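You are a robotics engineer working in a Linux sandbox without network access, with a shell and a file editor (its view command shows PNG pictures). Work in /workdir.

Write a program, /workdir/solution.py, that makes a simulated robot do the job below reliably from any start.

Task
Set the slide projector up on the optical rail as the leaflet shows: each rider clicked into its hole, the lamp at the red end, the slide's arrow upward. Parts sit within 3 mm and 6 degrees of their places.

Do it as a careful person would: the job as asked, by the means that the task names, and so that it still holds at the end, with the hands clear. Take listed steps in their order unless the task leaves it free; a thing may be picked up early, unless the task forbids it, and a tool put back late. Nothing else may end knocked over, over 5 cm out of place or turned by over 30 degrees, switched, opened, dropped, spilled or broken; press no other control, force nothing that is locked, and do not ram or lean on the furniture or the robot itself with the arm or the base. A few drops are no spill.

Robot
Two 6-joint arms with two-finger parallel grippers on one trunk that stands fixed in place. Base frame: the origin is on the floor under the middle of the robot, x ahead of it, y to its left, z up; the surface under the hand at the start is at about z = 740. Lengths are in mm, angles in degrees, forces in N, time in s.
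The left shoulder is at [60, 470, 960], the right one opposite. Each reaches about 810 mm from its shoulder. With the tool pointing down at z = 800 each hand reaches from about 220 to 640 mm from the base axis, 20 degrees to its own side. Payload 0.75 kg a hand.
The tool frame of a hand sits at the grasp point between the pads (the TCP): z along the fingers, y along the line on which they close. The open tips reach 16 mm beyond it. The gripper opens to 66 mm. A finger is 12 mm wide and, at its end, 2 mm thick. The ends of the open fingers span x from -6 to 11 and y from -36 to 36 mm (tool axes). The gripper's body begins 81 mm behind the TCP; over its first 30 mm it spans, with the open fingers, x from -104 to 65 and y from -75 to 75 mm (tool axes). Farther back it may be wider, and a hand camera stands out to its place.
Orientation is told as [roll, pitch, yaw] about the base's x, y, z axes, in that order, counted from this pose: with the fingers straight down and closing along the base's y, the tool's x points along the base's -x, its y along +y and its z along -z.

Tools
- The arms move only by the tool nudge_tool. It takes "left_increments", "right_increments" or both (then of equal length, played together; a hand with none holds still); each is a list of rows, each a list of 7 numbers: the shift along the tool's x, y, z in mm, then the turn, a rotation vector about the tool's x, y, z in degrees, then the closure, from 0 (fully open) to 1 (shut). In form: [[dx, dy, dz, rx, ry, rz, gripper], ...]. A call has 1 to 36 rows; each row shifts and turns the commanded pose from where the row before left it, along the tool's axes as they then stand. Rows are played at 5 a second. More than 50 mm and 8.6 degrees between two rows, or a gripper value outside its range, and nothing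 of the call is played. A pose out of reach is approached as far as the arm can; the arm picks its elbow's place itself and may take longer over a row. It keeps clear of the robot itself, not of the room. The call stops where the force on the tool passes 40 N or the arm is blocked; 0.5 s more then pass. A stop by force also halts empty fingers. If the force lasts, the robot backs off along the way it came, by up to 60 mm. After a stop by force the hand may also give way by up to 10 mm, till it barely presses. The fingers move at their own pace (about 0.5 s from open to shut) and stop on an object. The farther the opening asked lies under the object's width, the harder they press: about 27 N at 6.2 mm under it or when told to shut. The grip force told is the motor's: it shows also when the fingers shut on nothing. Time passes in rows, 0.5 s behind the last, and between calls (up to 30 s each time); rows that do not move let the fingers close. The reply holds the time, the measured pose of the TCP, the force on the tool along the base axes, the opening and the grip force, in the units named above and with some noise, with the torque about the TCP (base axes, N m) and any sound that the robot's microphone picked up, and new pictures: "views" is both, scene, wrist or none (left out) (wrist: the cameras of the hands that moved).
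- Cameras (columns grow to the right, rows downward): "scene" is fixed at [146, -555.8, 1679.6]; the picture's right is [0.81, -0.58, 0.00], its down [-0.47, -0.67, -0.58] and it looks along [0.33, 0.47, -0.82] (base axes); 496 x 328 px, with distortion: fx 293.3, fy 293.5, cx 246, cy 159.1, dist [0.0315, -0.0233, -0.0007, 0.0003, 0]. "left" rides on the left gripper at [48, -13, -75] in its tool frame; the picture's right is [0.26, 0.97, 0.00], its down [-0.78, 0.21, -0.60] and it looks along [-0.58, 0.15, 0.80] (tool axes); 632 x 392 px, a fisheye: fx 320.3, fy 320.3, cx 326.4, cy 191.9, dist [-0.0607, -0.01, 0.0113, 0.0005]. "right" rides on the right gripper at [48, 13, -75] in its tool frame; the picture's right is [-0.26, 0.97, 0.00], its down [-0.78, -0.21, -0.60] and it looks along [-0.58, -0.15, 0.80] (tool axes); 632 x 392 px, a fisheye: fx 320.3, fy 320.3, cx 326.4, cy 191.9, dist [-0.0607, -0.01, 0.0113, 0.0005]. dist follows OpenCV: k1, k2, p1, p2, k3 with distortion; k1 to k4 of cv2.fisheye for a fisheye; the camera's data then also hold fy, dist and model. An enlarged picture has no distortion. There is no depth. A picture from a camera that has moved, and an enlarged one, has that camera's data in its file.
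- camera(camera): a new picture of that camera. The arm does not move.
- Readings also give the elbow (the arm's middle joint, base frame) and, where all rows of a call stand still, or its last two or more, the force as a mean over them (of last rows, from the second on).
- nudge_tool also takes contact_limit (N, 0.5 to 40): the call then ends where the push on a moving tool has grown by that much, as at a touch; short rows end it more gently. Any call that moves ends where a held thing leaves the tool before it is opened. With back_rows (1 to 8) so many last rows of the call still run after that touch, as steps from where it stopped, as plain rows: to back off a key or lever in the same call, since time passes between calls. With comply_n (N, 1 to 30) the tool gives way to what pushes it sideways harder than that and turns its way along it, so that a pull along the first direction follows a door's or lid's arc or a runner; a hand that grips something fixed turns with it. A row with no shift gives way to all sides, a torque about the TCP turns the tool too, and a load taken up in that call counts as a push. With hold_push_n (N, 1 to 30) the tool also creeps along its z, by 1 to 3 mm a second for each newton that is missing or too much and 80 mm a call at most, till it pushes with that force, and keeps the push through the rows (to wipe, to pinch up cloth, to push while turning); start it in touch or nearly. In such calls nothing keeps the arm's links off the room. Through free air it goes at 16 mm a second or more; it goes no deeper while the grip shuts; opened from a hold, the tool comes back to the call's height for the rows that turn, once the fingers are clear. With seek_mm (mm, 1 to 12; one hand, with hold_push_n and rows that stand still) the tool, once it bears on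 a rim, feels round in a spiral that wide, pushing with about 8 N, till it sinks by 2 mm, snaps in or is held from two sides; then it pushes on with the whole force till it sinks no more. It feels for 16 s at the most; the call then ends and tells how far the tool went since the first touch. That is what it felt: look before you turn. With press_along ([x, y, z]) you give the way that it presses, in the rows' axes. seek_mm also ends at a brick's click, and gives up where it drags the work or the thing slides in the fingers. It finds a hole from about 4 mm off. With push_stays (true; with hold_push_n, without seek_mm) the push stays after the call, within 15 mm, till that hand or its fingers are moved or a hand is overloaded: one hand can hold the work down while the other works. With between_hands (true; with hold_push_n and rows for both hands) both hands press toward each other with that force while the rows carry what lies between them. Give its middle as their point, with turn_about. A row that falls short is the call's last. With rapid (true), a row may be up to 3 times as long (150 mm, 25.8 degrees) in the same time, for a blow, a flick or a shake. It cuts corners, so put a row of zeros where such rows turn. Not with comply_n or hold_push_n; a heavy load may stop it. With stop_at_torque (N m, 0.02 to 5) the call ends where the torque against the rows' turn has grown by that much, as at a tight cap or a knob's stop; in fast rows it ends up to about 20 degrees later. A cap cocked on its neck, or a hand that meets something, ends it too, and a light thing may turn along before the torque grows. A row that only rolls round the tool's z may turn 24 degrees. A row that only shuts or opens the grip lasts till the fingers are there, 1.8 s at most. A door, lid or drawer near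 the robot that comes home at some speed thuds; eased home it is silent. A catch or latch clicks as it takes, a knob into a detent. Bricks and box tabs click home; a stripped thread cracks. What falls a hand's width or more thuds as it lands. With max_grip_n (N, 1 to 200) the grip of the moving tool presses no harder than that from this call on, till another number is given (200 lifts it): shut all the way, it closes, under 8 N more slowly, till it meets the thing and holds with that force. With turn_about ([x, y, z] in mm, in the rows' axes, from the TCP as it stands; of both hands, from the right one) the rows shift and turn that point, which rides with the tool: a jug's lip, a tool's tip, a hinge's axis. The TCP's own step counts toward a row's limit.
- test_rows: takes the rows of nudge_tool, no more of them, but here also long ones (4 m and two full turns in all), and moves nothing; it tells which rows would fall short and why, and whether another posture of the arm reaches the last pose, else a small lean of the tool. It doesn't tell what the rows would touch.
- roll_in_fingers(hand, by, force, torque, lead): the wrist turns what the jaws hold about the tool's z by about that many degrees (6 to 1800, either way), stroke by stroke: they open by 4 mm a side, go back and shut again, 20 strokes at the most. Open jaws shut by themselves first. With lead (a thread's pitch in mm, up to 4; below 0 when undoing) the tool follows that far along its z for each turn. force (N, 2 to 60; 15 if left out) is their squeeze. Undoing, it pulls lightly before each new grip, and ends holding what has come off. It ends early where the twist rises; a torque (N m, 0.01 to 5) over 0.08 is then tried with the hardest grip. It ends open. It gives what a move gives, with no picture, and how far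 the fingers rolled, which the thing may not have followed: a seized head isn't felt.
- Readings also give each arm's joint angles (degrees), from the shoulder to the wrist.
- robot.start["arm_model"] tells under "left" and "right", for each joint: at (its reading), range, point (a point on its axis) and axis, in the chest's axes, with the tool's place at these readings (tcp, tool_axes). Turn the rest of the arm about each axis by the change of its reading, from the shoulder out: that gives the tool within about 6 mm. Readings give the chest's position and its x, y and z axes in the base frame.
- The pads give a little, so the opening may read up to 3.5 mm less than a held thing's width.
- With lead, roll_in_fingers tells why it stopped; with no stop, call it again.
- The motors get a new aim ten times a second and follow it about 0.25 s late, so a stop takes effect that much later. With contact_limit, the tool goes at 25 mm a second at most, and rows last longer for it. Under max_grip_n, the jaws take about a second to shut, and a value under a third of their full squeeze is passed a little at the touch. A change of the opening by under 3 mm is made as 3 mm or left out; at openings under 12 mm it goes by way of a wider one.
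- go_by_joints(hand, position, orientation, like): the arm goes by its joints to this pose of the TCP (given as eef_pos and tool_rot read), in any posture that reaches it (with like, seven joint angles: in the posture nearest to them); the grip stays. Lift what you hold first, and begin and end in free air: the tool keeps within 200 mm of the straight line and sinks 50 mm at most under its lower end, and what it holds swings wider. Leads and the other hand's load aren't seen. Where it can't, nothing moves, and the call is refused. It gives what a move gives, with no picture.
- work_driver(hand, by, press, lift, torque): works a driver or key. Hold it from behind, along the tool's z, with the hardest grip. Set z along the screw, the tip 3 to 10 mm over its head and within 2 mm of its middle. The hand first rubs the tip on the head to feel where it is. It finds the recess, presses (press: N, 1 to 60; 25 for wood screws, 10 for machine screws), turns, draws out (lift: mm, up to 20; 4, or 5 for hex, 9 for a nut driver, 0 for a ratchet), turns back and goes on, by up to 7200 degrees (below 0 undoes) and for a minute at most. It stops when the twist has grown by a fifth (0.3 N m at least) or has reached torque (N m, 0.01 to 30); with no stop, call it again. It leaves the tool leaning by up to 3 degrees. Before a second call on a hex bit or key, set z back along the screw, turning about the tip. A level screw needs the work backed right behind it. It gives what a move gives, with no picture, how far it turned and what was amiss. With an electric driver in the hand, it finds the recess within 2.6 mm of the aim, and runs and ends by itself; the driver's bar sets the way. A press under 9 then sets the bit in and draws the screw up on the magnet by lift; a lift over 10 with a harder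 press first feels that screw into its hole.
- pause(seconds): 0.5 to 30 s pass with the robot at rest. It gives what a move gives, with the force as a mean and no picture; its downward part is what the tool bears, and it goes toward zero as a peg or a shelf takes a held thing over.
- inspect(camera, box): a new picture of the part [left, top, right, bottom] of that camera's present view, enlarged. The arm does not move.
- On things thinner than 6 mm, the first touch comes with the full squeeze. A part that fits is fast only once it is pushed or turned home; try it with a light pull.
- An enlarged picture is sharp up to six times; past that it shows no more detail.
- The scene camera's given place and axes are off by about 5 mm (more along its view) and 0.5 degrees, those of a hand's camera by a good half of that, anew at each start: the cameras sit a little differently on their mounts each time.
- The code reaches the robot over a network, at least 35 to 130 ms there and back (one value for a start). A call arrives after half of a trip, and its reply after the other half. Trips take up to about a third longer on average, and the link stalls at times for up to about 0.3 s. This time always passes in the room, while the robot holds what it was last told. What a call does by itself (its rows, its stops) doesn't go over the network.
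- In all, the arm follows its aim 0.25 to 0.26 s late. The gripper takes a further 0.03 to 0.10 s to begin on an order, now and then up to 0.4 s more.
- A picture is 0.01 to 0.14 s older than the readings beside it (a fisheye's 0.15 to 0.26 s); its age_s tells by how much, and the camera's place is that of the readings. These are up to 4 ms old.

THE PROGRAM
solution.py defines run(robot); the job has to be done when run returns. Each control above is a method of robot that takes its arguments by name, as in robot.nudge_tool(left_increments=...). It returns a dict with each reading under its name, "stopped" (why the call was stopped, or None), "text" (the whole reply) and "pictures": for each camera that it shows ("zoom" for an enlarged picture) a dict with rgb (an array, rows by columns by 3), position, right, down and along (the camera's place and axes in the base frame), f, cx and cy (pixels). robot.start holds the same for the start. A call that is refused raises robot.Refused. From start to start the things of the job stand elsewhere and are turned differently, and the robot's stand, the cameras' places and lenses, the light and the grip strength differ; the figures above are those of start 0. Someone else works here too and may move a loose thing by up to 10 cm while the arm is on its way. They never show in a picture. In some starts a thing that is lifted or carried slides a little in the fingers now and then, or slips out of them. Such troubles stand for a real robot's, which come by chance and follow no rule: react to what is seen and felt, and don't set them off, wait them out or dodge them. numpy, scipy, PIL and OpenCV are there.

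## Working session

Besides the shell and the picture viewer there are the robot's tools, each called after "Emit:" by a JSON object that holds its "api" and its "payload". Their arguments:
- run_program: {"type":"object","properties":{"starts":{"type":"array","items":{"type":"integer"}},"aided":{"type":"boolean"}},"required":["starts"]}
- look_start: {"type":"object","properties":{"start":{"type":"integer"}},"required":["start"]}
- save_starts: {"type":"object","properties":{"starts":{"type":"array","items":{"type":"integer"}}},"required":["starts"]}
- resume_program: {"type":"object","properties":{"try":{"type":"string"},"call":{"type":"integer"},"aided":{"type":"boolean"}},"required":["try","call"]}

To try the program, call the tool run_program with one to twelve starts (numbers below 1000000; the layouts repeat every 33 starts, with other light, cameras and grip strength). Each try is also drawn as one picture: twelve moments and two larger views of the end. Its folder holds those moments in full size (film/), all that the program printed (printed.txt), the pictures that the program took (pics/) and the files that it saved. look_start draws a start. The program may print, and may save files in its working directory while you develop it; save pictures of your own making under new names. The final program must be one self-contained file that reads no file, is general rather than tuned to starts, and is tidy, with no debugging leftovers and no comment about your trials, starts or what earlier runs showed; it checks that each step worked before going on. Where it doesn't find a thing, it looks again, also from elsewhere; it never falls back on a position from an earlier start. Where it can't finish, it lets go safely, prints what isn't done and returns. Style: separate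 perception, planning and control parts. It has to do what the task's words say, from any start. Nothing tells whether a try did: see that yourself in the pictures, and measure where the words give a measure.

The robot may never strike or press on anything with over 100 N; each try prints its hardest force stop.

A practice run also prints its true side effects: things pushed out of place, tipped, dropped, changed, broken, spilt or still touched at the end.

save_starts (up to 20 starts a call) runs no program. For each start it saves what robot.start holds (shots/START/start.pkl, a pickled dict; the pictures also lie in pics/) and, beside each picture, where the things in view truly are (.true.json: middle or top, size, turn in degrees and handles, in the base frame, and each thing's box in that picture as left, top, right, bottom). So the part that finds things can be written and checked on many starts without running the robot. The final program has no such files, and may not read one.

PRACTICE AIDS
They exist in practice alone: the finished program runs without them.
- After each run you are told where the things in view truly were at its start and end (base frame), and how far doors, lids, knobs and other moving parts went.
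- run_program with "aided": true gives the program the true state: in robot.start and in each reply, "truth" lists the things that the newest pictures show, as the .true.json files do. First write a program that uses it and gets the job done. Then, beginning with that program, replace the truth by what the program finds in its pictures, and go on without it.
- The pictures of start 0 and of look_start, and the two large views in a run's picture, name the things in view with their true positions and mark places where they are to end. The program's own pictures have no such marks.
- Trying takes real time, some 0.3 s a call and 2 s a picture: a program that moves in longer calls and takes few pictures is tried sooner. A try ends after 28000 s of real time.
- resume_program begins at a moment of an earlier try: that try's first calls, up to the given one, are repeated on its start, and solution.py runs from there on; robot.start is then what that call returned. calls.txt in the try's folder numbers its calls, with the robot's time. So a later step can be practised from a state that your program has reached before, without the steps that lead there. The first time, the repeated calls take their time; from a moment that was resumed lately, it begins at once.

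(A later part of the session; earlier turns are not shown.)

```bash
cd /workdir; wc -l src/*.py; ls dev runs | head -150
```

```text
   107 src/00_head.py
    71 src/05_kin.py
   117 src/10_shape.py
    92 src/12_kit.py
    39 src/15_gripper.py
   229 src/20_picture.py
   125 src/25_eye.py
   133 src/30_ground.py
   138 src/35_find.py
   168 src/40_scene.py
   244 src/50_plan.py
    92 src/55_haul.py
   168 src/60_arm.py
   199 src/70_scout.py
   314 src/80_hand.py
   194 src/90_job.py
  2430 total
dev:
__pycache__
aided.py
base.py
cal21.pkl
e1.py
e2.py
e3.py
ed.py
ex.py
flake.py
hooks.py
lg.sh
lsq.py
mont.py
mv.py
ov.py
replay.py
rp.py
sol.py
t1.py
t10.py
t11.py
t12.py
t13.py
t14.py
t15.py
t16.py
t17.py
t18.py
t19.py
t2.py
t20.py
t21.py
t22.py
t24.py
t25.py
t26.py
t27.py
t28.py
t29.py
t3.py
t30.py
t31.py
t32.py
t33.py
t34.py
t4.py
t5.py
t6.py
t7.py
t8.py
t9.py
viz.py

runs:
002_start0
004_start0
005_start0
006_start0
007_start3
008_start3
009_start5
010_start3
011_start3
012_start0
012_start3
013_start3
014_start3
015_start3
016_start3
017_start3
018_start5
019_start5
020_start2
020_start23
021_start34
021_start35
021_start36
021_start45
021_start46
021_start50
021_start56
021_start58
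021_start63
022_start5
023_start100
023_start103
023_start104
023_start108
023_start112
023_start99
024_start104
025_start104
026_start132
026_start133
026_start134
026_start135
026_start137
026_start138
026_start139
026_start140
026_start142
026_start143
026_start145
026_start155
027_start136
027_start146
027_start147
027_start148
027_start149
027_start150
027_start151
027_start152
027_start153
027_start154
027_start156
027_start188
028_start165
028_start172
028_start177
028_start190
028_start191
028_start192
028_start193
028_start194
028_start195
028_start196
028_start197
028_start221
```

```bash
cd /workdir; cat src/80_hand.py
```

```text
class Handler:
    """Picks parts up and puts them down, steering by the camera of the same hand."""

    def __init__(self, mover):
        self.mover, self.scene = mover, mover.scene

    def sight(self, arm, part, *spreads):
        """Measures a part's pose from close by, trying each spread in turn."""
        scene = self.scene
        view = arm.eye.glance() if part is scene.rail else arm.eye.study(part.corners, 15)
        others = scene.neighbours(part.middle, part) + part.stands
        for deviations in spreads:
            fit = view.match(part.kind.shape, part.frame, deviations, others)
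            if fit.support > LIKELY if part is scene.rail else belief(view, part.kind, fit, others) > PLAUSIBLE:
                frame = heed_arrow(view, part.kind, fit.frame)
                step, part.frame = step_between(part.frame, frame), frame
                if length(step[:3]) > 18 or length(step[3:]) > 10:
                    raise Trouble(f"the {part.kind.name} has shifted")
                return
        scene.lose(part)
        raise Trouble(f"the {part.kind.name} is not where it was")

    def grip(self, hold):
        """Goes to a part and closes the fingers on it."""
        arm, part = hold.arm, hold.part
        part.setbacks[arm, hold.pinch] += 1
        self.mover.move(arm, part.frame @ hold.grasp @ shift(z=-STAND_OFF - 10), opening_for(hold.width))
        self.sight(arm, part, [6, 6, 6, 2, 2, 2.5], [14, 14, 14, 8, 8, 8])
        arm.travel([part.frame @ hold.grasp @ shift(z=-STAND_OFF + 5)], 12, rest=1)
        tight = opening_for(hold.width) - hold.width < 12
        if tight:
            self.sight(arm, part, [1.5, 1.5, 1.5, 1, 1, 1])
        for back in (30, 22, 14, 7, 0, 0, 0) if tight else (27, 14, 5, 0, 0, 0):
            target = apply(part.frame @ hold.grasp, PAD - back * EZ)
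            arm.inch(PAD, target, (1, 1, 0.7))
            if back == 0 and (length(apply(arm.pose, PAD) - target) < 2 or arm.touches):
                break
        hold.grasp = inverse(part.frame) @ arm.pose
        arm.set_fingers(0)
        if not -4 < arm.opening - hold.width < 2.5 or arm.opening < 1.2:
            self.release(arm, hold.width)
            raise Trouble(f"the fingers did not close right on the {part.kind.name}")
        part.setbacks[arm, hold.pinch] -= 1

    def pick(self, hold):
        arm, part = hold.arm, hold.part
        self.grip(hold)
        self.scene.empty_stands += part.stands
        rise = part.kind.entry + 8 if part.seat else 26
        self.mover.hold, part.seat = hold, None
        self.shift_load(apply(arm.pose, self.tip), np.linspace(0, rise, 4)[1:], rest=1)
        self.weigh_up(arm.eye.study(self.load_corners(), 8))

    @property
    def tip(self):
        """The middle of the held part's foot, in the tool frame."""
        hold = self.mover.hold
        return (inverse(hold.grasp) @ hold.foot)[:3, 3]

    def height_over(self, point):
        return apply(self.mover.hold.arm.pose, self.tip)[2] - point[2]

    def load_corners(self):
        hold = self.mover.hold
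        hold.part.frame = hold.arm.pose @ inverse(hold.grasp)
        return hold.part.corners

    def shift_load(self, base, heights, rest=0):
        """Takes the held part's foot to these heights over a point, one after the other."""
        for index, height in enumerate(heights, 1):
            self.mover.hold.arm.inch(self.tip, base + height * EZ, rest=rest * (index == len(heights)))

    def has_load(self):
        hold = self.mover.hold
        return hold is not None and hold.arm.opening > max(hold.width - 5, 1.2)

    def weigh_up(self, view):
        """Measures how the held part sits in the fingers."""
        hold = self.mover.hold
        arm, part, others = hold.arm, hold.part, self.scene.neighbours(hold.part.middle, hold.part)
        firm, slipped = [2, 1.5, min(2, hold.width / 6), 2, 3, 2], [6, 2, 6, 4, 14, 4]
        for pivot, deviations in ((0, firm), (0, slipped), (-45, slipped), (45, slipped)) if self.has_load() else ():
            held = spin(y=pivot) @ shift(*-PAD) @ inverse(hold.grasp)
            fit = view.match(part.kind.shape, arm.pose @ shift(*PAD) @ held, spread_at(held, deviations), others)
            if belief(view, part.kind, fit, others) > (LIKELY if pivot else PLAUSIBLE):
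                part.frame, hold.grasp = fit.frame, inverse(fit.frame) @ arm.pose
                return
        raise Trouble(f"the {part.kind.name} does not sit in the fingers as it should")

    def release(self, arm, width):
        self.mover.hold = None
        arm.set_fingers(opening_for(width))
        self.back_off(arm)

    @staticmethod
    def back_off(arm):
        arm.travel([arm.links.pulled_in(arm.pose @ shift(z=-back)) for back in (15, 30, STAND_OFF + 10)], 16, rest=1)

    def set_down(self, frame):
        hold = self.mover.hold
        self.mover.move(hold.arm, shift(z=30) @ frame @ hold.grasp)
        self.weigh_up(hold.arm.eye.study(self.load_corners(), 8))
        hold.arm.travel([shift(z=18) @ frame @ hold.grasp], 12)
        self.lower(apply(frame, hold.part.kind.shape.corners)[..., 2].min())

    def lower(self, floor):
        """Lets the held part straight down to this height and lets go of it."""
        hold = self.mover.hold
        drop = self.load_corners()[:, 2].min() - floor
        base = apply(hold.arm.pose, self.tip) - drop * EZ
        for height in (min(drop, 10), 3, -2, -2, -2):
            self.shift_load(base, [height])
            if hold.arm.touches or self.height_over(base) < 0.5:
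                break
        self.load_corners()
        self.release(hold.arm, hold.width)

    def haul(self, hold, frames):
        """Carries the rail along these poses, just clear of the table."""
        arm, rail = hold.arm, hold.part
        planned = rail.frame
        self.grip(hold)
        grasps = [blend(inverse(planned) @ arm.pose, hold.grasp, share) for share in np.linspace(0, 1, len(frames))]
        try:
            arm.travel([shift(z=15) @ frame @ grasp for frame, grasp in zip(frames, grasps)], 14)
            for height in (6, -1):
                arm.inch(PAD, apply(frames[-1] @ hold.grasp, PAD) + height * EZ)
            arm.lean(0, PAD)
        finally:
            self.scene.place_rail(arm.pose @ inverse(hold.grasp))
            self.scene.lose(rail)
            self.release(arm, hold.width)


class Fitter(Handler):
    """Seats parts on the rail."""

    PROBES = 6

    def find_seat(self, view, seat, part, expected=None):
        """Measures a seat's pose with a part over it.

        The whole assembly is fitted; then, as pegs have some play, also the part that bears a slot alone.
        """
        scene, host = self.scene, self.scene.host(seat)
        deviations = [5, 5, 1.5, 0.4, 0.4, 1.5] if expected is None else [1.5, 1.5, 1, 0.4, 0.4, 0.6]
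        fit = view.match(scene.assembly(seat.frame, scene.mounted(part)), scene.rail.frame @ seat.frame
                         if expected is None else expected, deviations, [(part.kind.shape, part.frame)])
        if fit.count < 25 and expected is None:
            raise Trouble(f"the place of the {seat.name} is hidden")
        if fit.count > 25 and fit.support < (0.45 if expected is None else FAINT):
            scene.lose(scene.rail)
            raise Trouble("the rail is not where it was")
        scene.place_rail(fit.frame @ inverse(seat.frame))
        if host.kind in (LAMP, HOLDER):
            fit = view.match(scene.assembly(seat.frame, [host]), fit.frame, [1.2, 1.2, 1, 1, 1.5, 0.8],
                             scene.neighbours(fit.frame[:3, 3], host))
            if fit.count > 25 and fit.support < FAINT:
                scene.lose(scene.rail)
                raise Trouble(f"the {host.kind.name} is not where it was")
        return fit.frame

    def line_up(self, seat, expected=None):
        """Measures the held part and its seat in one picture. Gives the seat's pose."""
        hold = self.mover.hold
        corners, eye = self.load_corners(), hold.arm.eye
        view = eye.glance() if expected is None else eye.study([*corners, expected[:3, 3] - 20 * EZ], 20)
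        self.weigh_up(view)
        return self.find_seat(view, seat, hold.part, expected)

    def offer(self, goal, entry, slope):
        """Lowers the held part, steering all the way, till it is in the seat's mouth or bears on something.

        Gives the spot at which its foot came down.
        """
        arm, gap, drag = self.mover.hold.arm, self.height_over(goal) - entry, 1.5
        for _ in range(8):
            gap = 2.5 + 0.55 * (gap - 2.5)
            self.shift_load(goal + max(gap - 5, 0) * (slope - EZ), [entry + gap])
            spot = apply(arm.pose, self.tip)
            gap, drag = min(gap, spot[2] - goal[2] - entry), np.clip(arm.push, drag, 4)
            if arm.push > 7 and self.height_over(goal) > entry + 8:
                return spot
            if gap < 1 or gap < 7 and arm.touches or gap < 5 and length((spot - goal)[:2]) < 0.7:
                break
        for _ in range(4):
            self.shift_load(goal, [max(self.height_over(goal) - 4.5, entry - 5.5)])
            if not arm.touches:
                spot = apply(arm.pose, self.tip)
            if self.height_over(goal) < entry - 4 or arm.push > drag + 4:
                break
        for force in (9, 12):
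            if entry - 4.5 < self.height_over(goal) < entry - 0.7:
                arm.lean(force, self.tip)
        return spot

    def has_entered(self, goal, home):
        """Whether the held part is in its seat's mouth, rather than on the rim, beside it or swung aside."""
        arm, part = self.mover.hold.arm, self.mover.hold.part
        if self.height_over(goal) > part.kind.entry - 2.5 or length((apply(arm.pose, self.tip) - goal)[:2]) > 7:
            return False
        if part.kind is RIDER:
            return True
        self.weigh_up(arm.eye.study(self.load_corners(), 8))
        return angle_apart(home, part.frame) < 10

    @staticmethod
    def bear_down(arm, point, most):
        """Pushes down with up to this force, till something clicks or gives no more. Tells how far it gave."""
        heights, shortfall = [], 0
        for share in (0.45, 0.75, 1, 1, 1, 1):
            arm.lean(share * most + shortfall, point)
            heights.append(apply(arm.pose, point)[2])
            missing = share * most - arm.push
            if arm.heard_click:
                arm.lean(share * most + shortfall, point)
            if arm.heard_click or (len(heights) > 2 and missing < 3 and heights[-2] - heights[-1] < 0.3):
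                break
            if len(heights) > 1 and heights[-2] - heights[-1] < 1:
                shortfall += np.clip(0.6 * missing, -4, 5)
        arm.lean(2, point)
        return heights[0] - apply(arm.pose, point)[2]

    def push_home(self, goal):
        """Slides the held part down its seat. Tells whether it is in so far that it must not be pulled out again."""
        arm, part = self.mover.hold.arm, self.mover.hold.part
        if part.kind is RIDER:
            give = 0 if arm.heard_click else self.bear_down(arm, self.tip, 29)
            return arm.heard_click or give > 1 or self.height_over(goal) < 6
        for _ in range(7):
            self.shift_load(goal, [max(self.height_over(goal) - 7, -1)])
            if self.height_over(goal) < 1 or arm.push > 8:
                break
        for force in (8, 10) if part.kind is FILTER else (8, 10, 12, 14):
            if force == 8 or self.height_over(goal) > 1.5:
                arm.lean(force, self.tip)
        arm.lean(2, self.tip)
        return self.height_over(goal) < part.kind.entry - 7

    def hover(self, stop, place):
        """Holds the part still and square over its seat. Gives the seat's pose, measured anew."""
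        hold = self.mover.hold
        for height in (HOVER + 3, HOVER):
            above = shift(z=hold.part.kind.entry) @ place @ shift(*height * stop.seat.slope)
            hold.arm.travel([above @ stop.twist @ hold.grasp], 10, rest=1)
            place = self.line_up(stop.seat, place)
            if angle_apart(place @ stop.twist, hold.part.frame) < 1.6:
                break
        return place

    def insert(self, stop):
        """Puts the held part into a seat, probing round its mouth if need be, and lets go of it."""
        scene, hold, seat, twist = self.scene, self.mover.hold, stop.seat, stop.twist
        arm, part, entry = hold.arm, hold.part, hold.part.kind.entry
        hold.foot, misses = inverse(twist), []
        self.mover.move(arm, shift(z=entry + HOVER + 16) @ stop.frame @ hold.grasp)
        place = self.line_up(seat)
        for _ in range(self.PROBES):
            place, arm.heard_click = self.hover(stop, place), False
            goal = apply(place, (*next_probe(misses), 0))
            x, y, _ = apply(inverse(place), self.offer(goal, entry, scene.rail.frame[:3, :3] @ seat.slope))
            entered = self.has_entered(goal, place @ twist)
            if entered and self.push_home(goal):
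                break
            misses.append((x, y) if part.kind is not RIDER else (x, np.nan) if entered else (np.nan, y))
            self.shift_load(apply(arm.pose, self.tip), [12, HOVER + 14])
        else:
            raise Trouble(f"the {seat.name} did not go in")
        if self.height_over(goal) < -5 and not arm.heard_click:
            scene.lose(scene.rail)
            raise Trouble(f"nothing held the {seat.name} up")
        part.seat, part.twist, part.gap, part.presses = seat, twist, self.height_over(goal), 0
        scene.settle(part)
        self.release(arm, hold.width)
        self.confirm(arm, part)

    def press(self, hold):
        """Presses a part home with the fingertips on its crown, harder each time. One that leans is drawn upright."""
        arm, part = hold.arm, hold.part
        tip = apply(inverse(part.twist @ hold.grasp), hold.pinch.point)
        part.presses += 1
        self.mover.move(arm, shift(z=50) @ part.frame @ hold.grasp)
        self.sight(arm, part, spread_at(part.twist, [5, 5, 5, 2, 2, 2]))
        upright = part.frame @ inverse(part.twist)
        crown = apply(upright, hold.pinch.point)
        arm.set_fingers(hold.width)
        for gap in (32, 18, 8, 3, -1):
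            arm.inch(tip, crown + gap * EZ)
        overhang = (upright[:3, 2] - EZ) * (crown[2] - self.scene.rail.corners[:, 2].max())
        for share in (0, 0.5, 1) if part.leans else ():
            arm.inch(tip, crown - share * overhang - 4 * EZ)
        arm.heard_click = False
        self.bear_down(arm, tip, min({RIDER: 28, FILTER: 8}.get(part.kind, 16) + 4 * part.presses, 36))
        self.back_off(arm)
        arm.set_fingers(FULL_OPENING)
        self.confirm(arm, part)

    def confirm(self, arm, part):
        """Checks by its click or in a picture that a part is in its seat, and how far down."""
        scene, seat, twist, gap = self.scene, part.seat, part.twist, max(part.gap, 0)
        part.clicked = part.kind is RIDER and arm.heard_click
        view = arm.eye.study([*part.corners, apply(scene.rail.frame @ seat.frame, -20 * EZ)], 30)
        place = self.find_seat(view, seat, part)
        if part.clicked:
            return
        others = [(scene.assembly(seat.frame, scene.mounted(part)), place)]
        fit = view.match(part.kind.shape, shift(z=gap / 2) @ place @ twist,
                         spread_at(twist, [1, 1, 3 + gap / 4, 2, 2, 2]), others)
        if belief(view, part.kind, fit, others) > PLAUSIBLE:
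            scene.put(part, scene.rail.frame @ seat.frame @ inverse(place) @ heed_arrow(view, part.kind, fit.frame))
        else:
            scene.lose(part)
        if part.seat is not seat:
            raise Trouble(f"the {seat.name} is not in its seat")
```

```bash
cd /workdir; cat src/90_job.py
```

```text
# =============================================================================
# The job
# =============================================================================

class Builder:
    """Works through the leaflet, and gets out of trouble where a step fails."""

    TRIES, PRESSES, ROUNDS, PATIENCE = 9, 4, 4, 45

    def __init__(self, robot):
        link = Link(robot)
        self.arms = [Arm(link, "left"), Arm(link, "right")]
        self.scene = Scene()
        self.mover = Mover(self.arms, self.scene)
        self.scout, self.fitter = Scout(self.mover), Fitter(self.mover)
        self.troubles, self.patience = 0, self.PATIENCE

    def persist(self, step, *arguments):
        """Repeats a step till it says that nothing is left to do, and tells whether it did."""
        for _ in range(min(self.TRIES, self.patience)):
            try:
                self.recover()
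                finished = step(*arguments)
                self.troubles = 0
                if finished:
                    return True
            except (Trouble, ValueError, cv2.error) as trouble:
                print(f"Trying again: {trouble}.")
                self.troubles += 1
                self.patience -= 1
        return False

    def recover(self):
        """Gets the hands clear after trouble, and looks for what is lost."""
        scene = self.scene
        if scene.ground is None:
            return
        if self.troubles:
            self.clear_hands(keep_load=self.troubles < 3)
        if scene.rail.lost:
            self.scout.audit()
        for part in scene.parts:
            if part.lost and not part.sought:
                self.put_away()
                self.scout.search_for(part)

    def clear_hands(self, keep_load):
        """Takes empty hands away from what they may touch, and notes a load that has fallen."""
        mover, fitter, hold = self.mover, self.fitter, self.mover.hold
        if hold:
            hold.arm.play([], rest=4)
            fitter.load_corners()
            if not fitter.has_load():
                mover.hold = None
                self.scene.lose(hold.part)
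            elif not keep_load:
                hold.part.setbacks[hold.arm, hold.pinch] += 1
                self.put_away()
        for arm in mover.away if mover.hold is None else ():
            if Obstacles(self.scene).cost(arm.pose[None], arm.opening)[0] > 0:
                fitter.release(arm, arm.opening - 8)

    def put_away(self):
        """Lays down what is held, as it is held, on the nearest free spot."""
        hold, scene = self.mover.hold, self.scene
        if hold is None:
            return
        self.fitter.load_corners()
        part, shape = hold.part, hold.part.kind.shape
        spot = min((apply(stop.frame, shape.middle) for stop in table_stops(scene, part, [hold.arm] * 2)),
                   key=lambda spot: length(spot - part.middle), default=part.middle)
        floor, shoulder = scene.floors(spot)[0], hold.arm.links.shoulder
        attitude = turn(EZ * (heading(spot - shoulder) - heading(part.middle - shoulder))) @ part.frame[:3, :3]
        self.mover.move(hold.arm, lay(shape, attitude, spot, floor + 30) @ hold.grasp)
        self.fitter.lower(floor)
        scene.lose(part)

    def carry(self, parts, goals_of):
        """Takes the handiest of these parts one leg toward its goals. Tells whether there was a way."""
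        scene, fitter = self.scene, self.fitter
        if self.mover.hold and self.mover.hold.part not in parts:
            self.put_away()
            return True
        if self.mover.hold is None:
            leg = min((plan_carry(scene, part, self.arms, goals_of(part)) for part in parts), key=lambda leg: leg.cost)
            if leg.cost > HARDEST:
                return False
            fitter.pick(leg.hold)
        hold = self.mover.hold
        leg = plan_carry(scene, hold.part, self.arms, goals_of(hold.part), hold)
        if leg.cost > HARDEST:
            hold.part.setbacks[hold.arm, hold.pinch] += 1
            self.put_away()
            raise Trouble(f"the {hold.part.kind.name} could not be brought to its place as it was held")
        if leg.stop.seat:
            fitter.insert(leg.stop)
        else:
            fitter.set_down(leg.stop.frame)
        return True

    def move_aside(self, parts, area):
        """Takes one of these parts out of an area, if it can be with the same side up."""
        def goals_of(part):
            stops = table_stops(self.scene, part, self.arms, area)
            return [stop for stop in stops if stop.frame[2, :3] @ part.frame[2, :3] > 0.6] or stops

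        return self.carry(parts, goals_of)

    def make_room(self, part, goals):
        blocker = find_blocker(self.scene, part, self.arms, goals)
        return blocker is not None and self.move_aside([blocker], length(GROUND.places - part.middle[:2]) < 220)

    def survey(self):
        for arm in self.arms:
            arm.anchor()
        self.scout.survey()
        return True

    def bring_rail(self):
        move = RailPlanner(self.scene, self.arms).next_move()
        if move is None:
            return True
        hold, frames, blockers = move
        if not blockers and self.mover.hold is None:
            self.fitter.haul(hold, frames)
            return False
        swept = np.any([length(GROUND.places - frame[:2, 3]) < 170 for frame in frames], axis=0)
        return not self.move_aside(blockers, swept)

    def fill(self, seat):
        scene = self.scene
        if scene.is_done(seat) or not scene.is_ready(seat):
            return True
        if scene.is_filled(seat):
            if scene.occupant(seat).presses >= self.PRESSES:
                return True
            self.put_away()
            self.fitter.press(plan_press(scene, scene.occupant(seat), self.arms))
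            return False

        def goals_of(part):
            return [stop for stop in seat_stops(scene, part)
                    if stop.seat is seat and seat.accepts(part.kind, stop.twist)]

        parts = sorted((part for part in scene.parts if part.kind is seat.kind and not part.lost
                        and not (part.seat and scene.is_filled(part.seat))),
                       key=lambda part: part.middle @ scene.rail.frame[:3, 0])
        arms = [nearest_arm(self.arms, part.middle) for part in parts]
        handiest = [part for part, arm in zip(parts, arms) if arm is arms[0] or self.mover.hold]
        return not parts or not (self.carry(handiest, goals_of) or self.carry(parts, goals_of)
                                 or self.make_room(parts[0], goals_of(parts[0])))

    def check(self):
        self.put_away()
        self.scout.audit()
        for part in self.scene.parts:
            part.sought, part.presses = False, min(part.presses, self.PRESSES - 1)
        return True

    def withdraw(self):
        """Lays down what is held and parks both arms."""
        for _ in range(3):
            try:
                if self.scene.ground:
                    self.clear_hands(keep_load=False)
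                for arm in self.mover.away:
                    self.mover.park(arm)
                return
            except Trouble as trouble:
                print(f"Trying again: {trouble}.")

    def undone(self):
        return [seat.name for seat in self.scene.seats if not self.scene.is_done(seat)]

    def build(self):
        """Tells whether a last look bore out what is known of the scene."""
        if not self.persist(self.survey):
            return False
        self.persist(self.bring_rail)
        for _ in range(self.ROUNDS):
            for seat in self.scene.seats:
                self.persist(self.fill, seat)
            if self.persist(self.check) and not self.undone():
                return True
        return False


def run(robot):
    builder, done = Builder(robot), False
    try:
        done = builder.build()
    finally:
        builder.withdraw()
        print("The projector is set up." if done else "Not done: " + ", ".join(builder.undone() or ["the last check"]))
```

```bash
cd /workdir; cat src/60_arm.py src/70_scout.py
```

```text
# =============================================================================
# Control: moving the arms
# =============================================================================

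class Trouble(Exception):
    """A step did not work out."""


class Link:
    """The line to the robot. Keeps the latest readings."""

    def __init__(self, robot):
        self.robot = robot
        self.readings = robot.start

    def call(self, tool, **arguments):
        try:
            reply = getattr(self.robot, tool)(**arguments)
        except self.robot.Refused as refusal:
            raise Trouble(f"{tool} was refused: {refusal}") from refusal
        if "left_eef_pos" in reply:
            self.readings = reply
        return reply


class Arm:
    """One arm. Poses are true ones: the readings, corrected by the joints' calibrated offsets."""

    STIFFNESS = np.array([1.5, 4.5, 4.5, 0.85, 2.0, 0.3])

    def __init__(self, link, name):
        self.link, self.name = link, name
        start = link.robot.start
        self.links = Kinematics(start["arm_model"][name], np.array(start["chest position"]))
        self.side = np.sign(self.links.shoulder[1])
        self.offsets = np.zeros(6)
        self.aim = self.joints
        self.closure = 0.0
        self.heard_click = False
        self.sag = np.zeros(6)
        self.slack = np.array([0.1, 0.8, 0.42])
        self.eye = Eye(self)

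    def reading(self, key):
        return self.link.readings[f"{self.name}_{key}"]

    @property
    def read_pose(self):
        rotation = Rotation.from_euler("xyz", self.reading("tool_rot"), degrees=True).as_matrix()
        return pose(rotation @ DOWN, self.reading("eef_pos"))

    @property
    def joints(self):
        return self.links.solve(self.read_pose)

    @property
    def pose(self):
        return self.links.forward(self.joints + self.offsets)

    @property
    def opening(self):
        return self.reading("grip_width")

    @property
    def push(self):
        return self.reading("ft_force")[2]

    @property
    def touches(self):
        return self.push > 5.5

    def joints_for(self, frame):
        return self.links.solve(frame) - self.offsets

    def usual_sag(self, joints):
        """By how much the aim has to differ from these joint angles to bear the arm's own weight."""
        reach = length(self.links.wrist(self.links.forward(joints))[:2])
        return np.array([0, 0.6 - reach / 278, -0.4, 0, 0, 0])

    def rows_through(self, aims, pace):
        """Rows that take the aim through these joint angles, by at most pace mm a row."""
        rows = []
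        for aim in aims:
            for count in itertools.count(max(1, int(np.ceil(abs(aim - self.aim).max() / 12)))):
                frames = self.links.forward(np.linspace(self.aim, aim, count + 1))
                steps = np.array([step_between(a, b) for a, b in zip(frames, frames[1:])])
                if length(steps[:, :3]).max() <= pace and length(steps[:, 3:]).max() <= min(8.4, 1 + pace / 4):
                    break
            rows += [[*step, self.closure] for step in steps.tolist()]
            self.aim = np.array(aim)
        return rows

    def play(self, rows, rest=0):
        rows = rows + [[0.0] * 6 + [self.closure]] * rest
        for first in range(0, len(rows), 36):
            reply = self.link.call("nudge_tool", **{f"{self.name}_increments": rows[first:first + 36]})
            self.heard_click |= "snap" in reply["text"] or "click" in reply["text"]
            if reply["stopped"] or "out of reach" in reply["text"]:
                self.anchor()
                raise Trouble(f"the {self.name} arm fell short of its aim: {reply['stopped'] or 'out of reach'}")

    def set_fingers(self, opening):
        closure = float(np.clip(1 - opening / FULL_OPENING, 0, 1))
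        if closure != self.closure:
            self.closure = closure
            self.play([], rest=2)

    def anchor(self):
        """Orders the very pose that the arm is read at, so that its aim is known."""
        self.aim, self.sag = self.joints, np.zeros(6)
        self.link.call("go_by_joints", hand=self.name, position=self.reading("eef_pos"),
                       orientation=self.reading("tool_rot"), like=self.reading("joint angles"))

    def travel(self, frames, pace=45.0, rest=0):
        """Moves through these poses, straight in joint space, each big joint led by its slack."""
        stations, aims = [self.joints] + [self.joints_for(frame) for frame in frames], []
        for start, end in zip(stations, stations[1:]):
            lead = np.r_[np.clip((end - start)[:3] / 0.3, -1, 1) * self.slack, 0, 0, 0]
            aims += [joints + self.usual_sag(joints) + lead for joints in ([end] if aims else [start, end])]
        self.sag = self.usual_sag(stations[-1])
        self.play(self.rows_through(aims, pace), rest)
        self.note_lag(stations[-2])

    def inch(self, point, target, weights=(1, 1, 0.3), rest=0):
        """One short shift that takes a point of the tool to the target.

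        The three big joints stick till their aim leads them by their slack, while the wrist follows at once.
        """
        joints = self.joints
        lead = (self.aim - joints - self.sag)[:3]
        to_aims = np.linalg.pinv(self.links.jacobian(self.aim))[:, :3]
        to_point = self.links.jacobian(joints + self.offsets, point)[:3] * np.array(weights)[:, None]
        wanted = (target - apply(self.pose, point)) * weights

        def attempt(ways):
            response = (to_point * [*abs(ways), 1, 1, 1]) @ to_aims
            missing = wanted + to_point[:, :3] @ (abs(ways) * (ways * self.slack - lead))
            move = np.linalg.solve(response.T @ response + 1e-3 * np.eye(3), response.T @ missing)
            change = to_aims @ move
            swallowed = np.clip(lead + change[:3], -self.slack, self.slack) - lead
            change[:3] -= swallowed
            doubt = 0.15 * to_point[:, :3] * swallowed * (abs(change[:3]) > 1e-6)
            return np.sum((to_point @ change - wanted) ** 2) + np.sum(doubt ** 2) + 1e-3 * move @ move, move

        attempts = [attempt(np.array(ways)) for ways in itertools.product((-1, 0, 1), repeat=3)]
        move = min(attempts, key=lambda entry: entry[0])[1]
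        aimed = self.links.forward(self.aim)
        count = int(length(move) // 14) + 1
        self.aim = self.links.solve(shift(*move) @ aimed)
        self.play([[*(move @ aimed[:3, :3] / count).tolist(), 0.0, 0.0, 0.0, self.closure]] * count, rest)
        self.note_lag(joints, lead)

    def note_lag(self, joints_before, lead_before=None):
        """Works out where in its slack each big joint stands, and learns the slack when a joint turns round."""
        gap, moved = (self.aim - self.joints)[:3], (self.joints - joints_before)[:3]
        ways = np.sign(moved) * (abs(moved) > [0.06, 0.1, 0.15])
        lead = gap - self.sag[:3]
        if lead_before is not None:
            surplus = np.where(ways != 0, ways * lead - self.slack, np.maximum(abs(lead) - self.slack, 0))
            self.slack = np.clip(self.slack + 0.15 * np.clip(surplus, -0.4, 0.4) * (lead * lead_before < 0), 0.03, 1.3)
        self.sag[:3] = gap - np.where(ways != 0, ways * self.slack, np.clip(lead, -self.slack, self.slack))

    def lean(self, force, point):
        """Pushes straight down with a point of the tool, by aiming the soft joints past where they stand."""
        joints = self.joints
        give = -force * np.degrees(self.links.jacobian(joints + self.offsets, point)[2]) / 1000 / self.STIFFNESS
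        self.sag = self.usual_sag(joints)
        self.play(self.rows_through([joints + self.sag + share * give for share in (0.8, 1)], 8))
class Mover:
    """Takes one arm at a time across the table, with the other one parked."""

    PARK = [12, -5, 92, 0, 108, 0]

    def __init__(self, arms, scene):
        self.arms, self.scene = arms, scene
        self.away = list(arms)
        self.hold = None

    def move(self, arm, frame, opening=FULL_OPENING):
        """Moves an arm to a pose. Empty fingers take the opening while they are high above everything."""
        for other in [other for other in self.away if other is not arm]:
            self.park(other)
        self.away = [arm]
        self.fly(arm, frame, opening)

    def park(self, arm):
        self.fly(arm, arm.links.forward(self.PARK), FULL_OPENING)
        self.away = [other for other in self.away if other is not arm]

    def fly(self, arm, frame, opening):
        skin = gripper_skin(arm.opening)
        if self.scene.ground is None:
            frames = [frame]
        elif self.hold and self.hold.arm is arm:
            load = apply(inverse(self.hold.grasp), self.hold.part.kind.shape.corners)
            frames = route(arm, Obstacles(self.scene, self.hold.part), frame, np.vstack([skin, *load]))
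        else:
            frames = route(arm, Obstacles(self.scene), frame, np.vstack([skin, gripper_skin(opening)]))
            if abs(arm.opening - opening) > 2:
                arm.travel(frames[:-1])
                arm.set_fingers(opening)
                frames = frames[-1:]
        arm.travel(frames, rest=1)


class Scout:
    """Moves the hand cameras about to find things."""

    LOOKOUTS = ((10, -22), (10, 3), (30, 0), (30, -22), (50, -15), (50, 5))
    OTHER_LOOKOUTS = ((18, 15), (18, -10), (40, -10), (40, 15), (58, -5))
    SIDES = ((25, 15), (-35, 20), (70, 5))

    def __init__(self, mover):
        self.mover, self.arms, self.scene = mover, mover.arms, mover.scene
        self.calibration = Calibration(self.arms)

    def look_round(self, arm, lookouts):
        views = []
        for swivel, tilt in lookouts:
            self.mover.move(arm, arm.links.forward([swivel, -5, 92, 0, 93 - tilt, 0]))
            views.append(arm.eye.glance())
        return views

    def go_to_see(self, arm, target, bearing, tilt, distance):
        obstacles = self.scene.ground and Obstacles(self.scene, self.mover.hold and self.mover.hold.part)
        self.mover.move(arm, viewpoint(arm, obstacles, target, bearing, tilt, distance))

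    def spot_rail(self, views, landmark):
        """The last of these overviews that shows the bare rail, with the fit."""
        for view in views[::-1]:
            for guess in guess_rail(view, self.calibration.table):
                guesses = [turned_like(guess, landmark.frame(0))] if landmark else [guess @ half for half in HALF_TURNS]
                fit = find_rail(view, RAIL_SHAPE, guesses, 2.5)
                if shows_rail(view, RAIL_SHAPE, fit) and (fit.count > 170 or colour_share(view, RAIL, fit.frame) > 0.1):
                    return view, fit
        return None

    def calibrate(self, arm, views, landmark=None):
        """Finds the arm's joint offsets from the rail, seen from several sides. Adds these views to the others."""
        sighting = (self.spot_rail(views, landmark)
                    or self.spot_rail(self.look_round(arm, self.OTHER_LOOKOUTS), landmark))
        if sighting is None:
            raise Trouble("the rail was not found")
        view, fit = sighting
        calibration, landmark = self.calibration, landmark or Landmark(fit.frame, 0)
        calibration.add(view, landmark, fit)
        for bearing, tilt in ((60, 30), (0, 10), (-60, 30)):
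            self.go_to_see(arm, landmark.frame(calibration.table)[:3, 3] + 17 * EZ, bearing, tilt, 300)
            views.append(arm.eye.glance())
            fit = find_rail(views[-1], RAIL_SHAPE, [landmark.frame(calibration.table)], 2)
            if shows_rail(views[-1], RAIL_SHAPE, fit):
                calibration.add(views[-1], landmark, fit)
        return landmark

    def survey(self):
        views, landmark = [], None
        for arm in self.arms:
            own = self.look_round(arm, self.LOOKOUTS)
            arm.eye.grey = table_colour(own, self.calibration.table)
            landmark = self.calibrate(arm, own, landmark)
            views += own
        frames = [landmark.frame(self.calibration.table) @ half for half in HALF_TURNS]
        redness = [sum(colour_share(view, RAIL, frame) ** 2 for view in views) for frame in frames]
        if np.ptp(redness) < 0.1:
            raise Trouble("the rail's red end was not found")
        self.scene.ground = Ground(views, self.calibration.table)
        self.scene.place_rail(frames[np.argmax(redness)])
        self.find_lost(views, 3)

    def examine(self, kind, place, guesses=()):
        """Looks closely at a place, from several sides unless one look is plain. Notes a lost part that is there."""
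        arm, scene = nearest_arm(self.arms, place), self.scene
        proof = 0
        for bearing, tilt in self.SIDES:
            self.go_to_see(arm, place, bearing, tilt, 270)
            view, others = arm.eye.study(place, kind.shape.radius + 35), scene.neighbours(place)
            found = [recognise(view, kind, place, floor, others) for floor in scene.floors(place)]
            for guess in guesses:
                fit = view.match(kind.shape, guess, [6, 6, 6, 6, 6, 6], others)
                found.append((belief(view, kind, fit, others) + proof, fit.frame))
            score, frame = max(((score * is_possible(kind.shape, frame, scene.ground.table, others), frame)
                                for score, frame in found), key=lambda entry: entry[0])
            place, guesses = apply(frame, kind.shape.middle), [frame]
            if score < 0.45 or any(part.encloses(kind, frame) for part in scene.parts if not part.lost):
                return
            if score > CERTAIN:
                scene.discover(kind, heed_arrow(view, kind, frame))
                return
            proof = (CERTAIN - LIKELY) * (score > LIKELY)

    def find_lost(self, views, spare, near=None):
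        """Examines the likeliest places for the lost parts, a few more of them than parts are lost."""
        scene, tried = self.scene, []
        for _ in range(1 + spare):
            leads = []
            for kind, count in Counter(part.kind for part in scene.parts if part.lost).items():
                places = (place for place in propose(views, kind, scene.ground, scene.solids(), near)
                          if all(other is not kind or length(spot[:2] - place[:2]) > 25 for other, spot in tried))
                leads += [(kind, place) for place in itertools.islice(places, count)]
            tried += leads
            side = next(iter(self.mover.away), self.arms[0]).side
            for kind, place in sorted(leads, key=lambda lead: -side * lead[1][1]):
                self.examine(kind, place)

    def search_for(self, part):
        """Looks for a lost part: under where it was last, round about, in its own seat, and then all over."""
        scene, shape, views = self.scene, part.kind.shape, []
        if part.frame is not None:
            fallen = lay(shape, part.frame[:3, :3], part.middle, scene.floors(part.middle)[0])
            for guess in [*scene.seats_near(part, part.frame), fallen]:
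                if part.lost:
                    self.examine(part.kind, apply(guess, shape.middle), [guess])
            place = apply(fallen, shape.middle)
            for bearing in (-40, 40) if part.lost else ():
                arm = nearest_arm(self.arms, place)
                self.go_to_see(arm, place, bearing, 0, 380)
                views.append(arm.eye.glance())
            if views:
                self.find_lost(views, 2, place)
        for seat in scene.seats:
            if part.lost and seat.kind is part.kind and scene.is_ready(seat) and not scene.occupant(seat):
                home = scene.rail.frame @ seat.frame
                self.examine(part.kind, apply(home, shape.middle), [home])
        if part.lost:
            self.find_lost([view for arm in self.arms for view in self.look_round(arm, self.OTHER_LOOKOUTS)], 4)
        part.sought = True

    def measure_rail(self, view):
        """Notes the rail's place if this overview shows it, also if it has been moved a long way."""
        scene, last = self.scene, self.scene.rail.frame
        shape = scene.assembly(spin(), scene.mounted())
        nearby = [last @ spin(z=yaw) for yaw in (-8, 0, 8)]
        farther = [[turned_like(guess, last)] for guess in guess_rail(view, scene.ground.table)]
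        for guesses in (nearby, *farther):
            fit = find_rail(view, shape, guesses, 1.5)
            if shows_rail(view, shape, fit):
                scene.place_rail(fit.frame)
                return

    def is_in_seat(self, arm, part):
        """Whether a part shows in its seat. Notes if it leans, unless that is told by another part of its column."""
        view, others = arm.eye.study(part.corners, 15), self.scene.neighbours(part.middle, part)
        fit = view.match(part.kind.shape, part.frame, spread_at(part.twist, [2.5, 2.5, 3, 2, 2, 2]), others)
        if belief(view, part.kind, fit, others) < FAINT or length(step_between(part.frame, fit.frame)) > 11:
            return False
        tilt = angle_between((fit.frame @ inverse(part.twist))[:3, 2], EZ)
        part.leans = tilt > MOST_TILT and part.kind not in (RIDER, HOLDER, FILTER)
        return True

    def audit(self):
        """Measures the rail's place anew with a free hand, and checks that all that was put on it is still there."""
        scene, hold = self.scene, self.mover.hold
        doubted = [part for part in scene.parts if part.seat and not part.clicked]
        arms = sorted((arm for arm in self.arms if not (hold and hold.arm is arm)),
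                      key=lambda arm: length(scene.rail.middle - arm.links.shoulder))
        scene.rail.lost = True
        for arm, bearing in itertools.product(arms, (40, -40, 0)):
            self.go_to_see(arm, scene.rail.middle, bearing, 10, 360)
            self.measure_rail(arm.eye.glance())
            if not scene.rail.lost:
                doubted = [part for part in doubted if not self.is_in_seat(arm, part)]
                if not doubted:
                    return
        if scene.rail.lost:
            raise Trouble("the rail was not found")
        for part in doubted:
            scene.lose(part)
```

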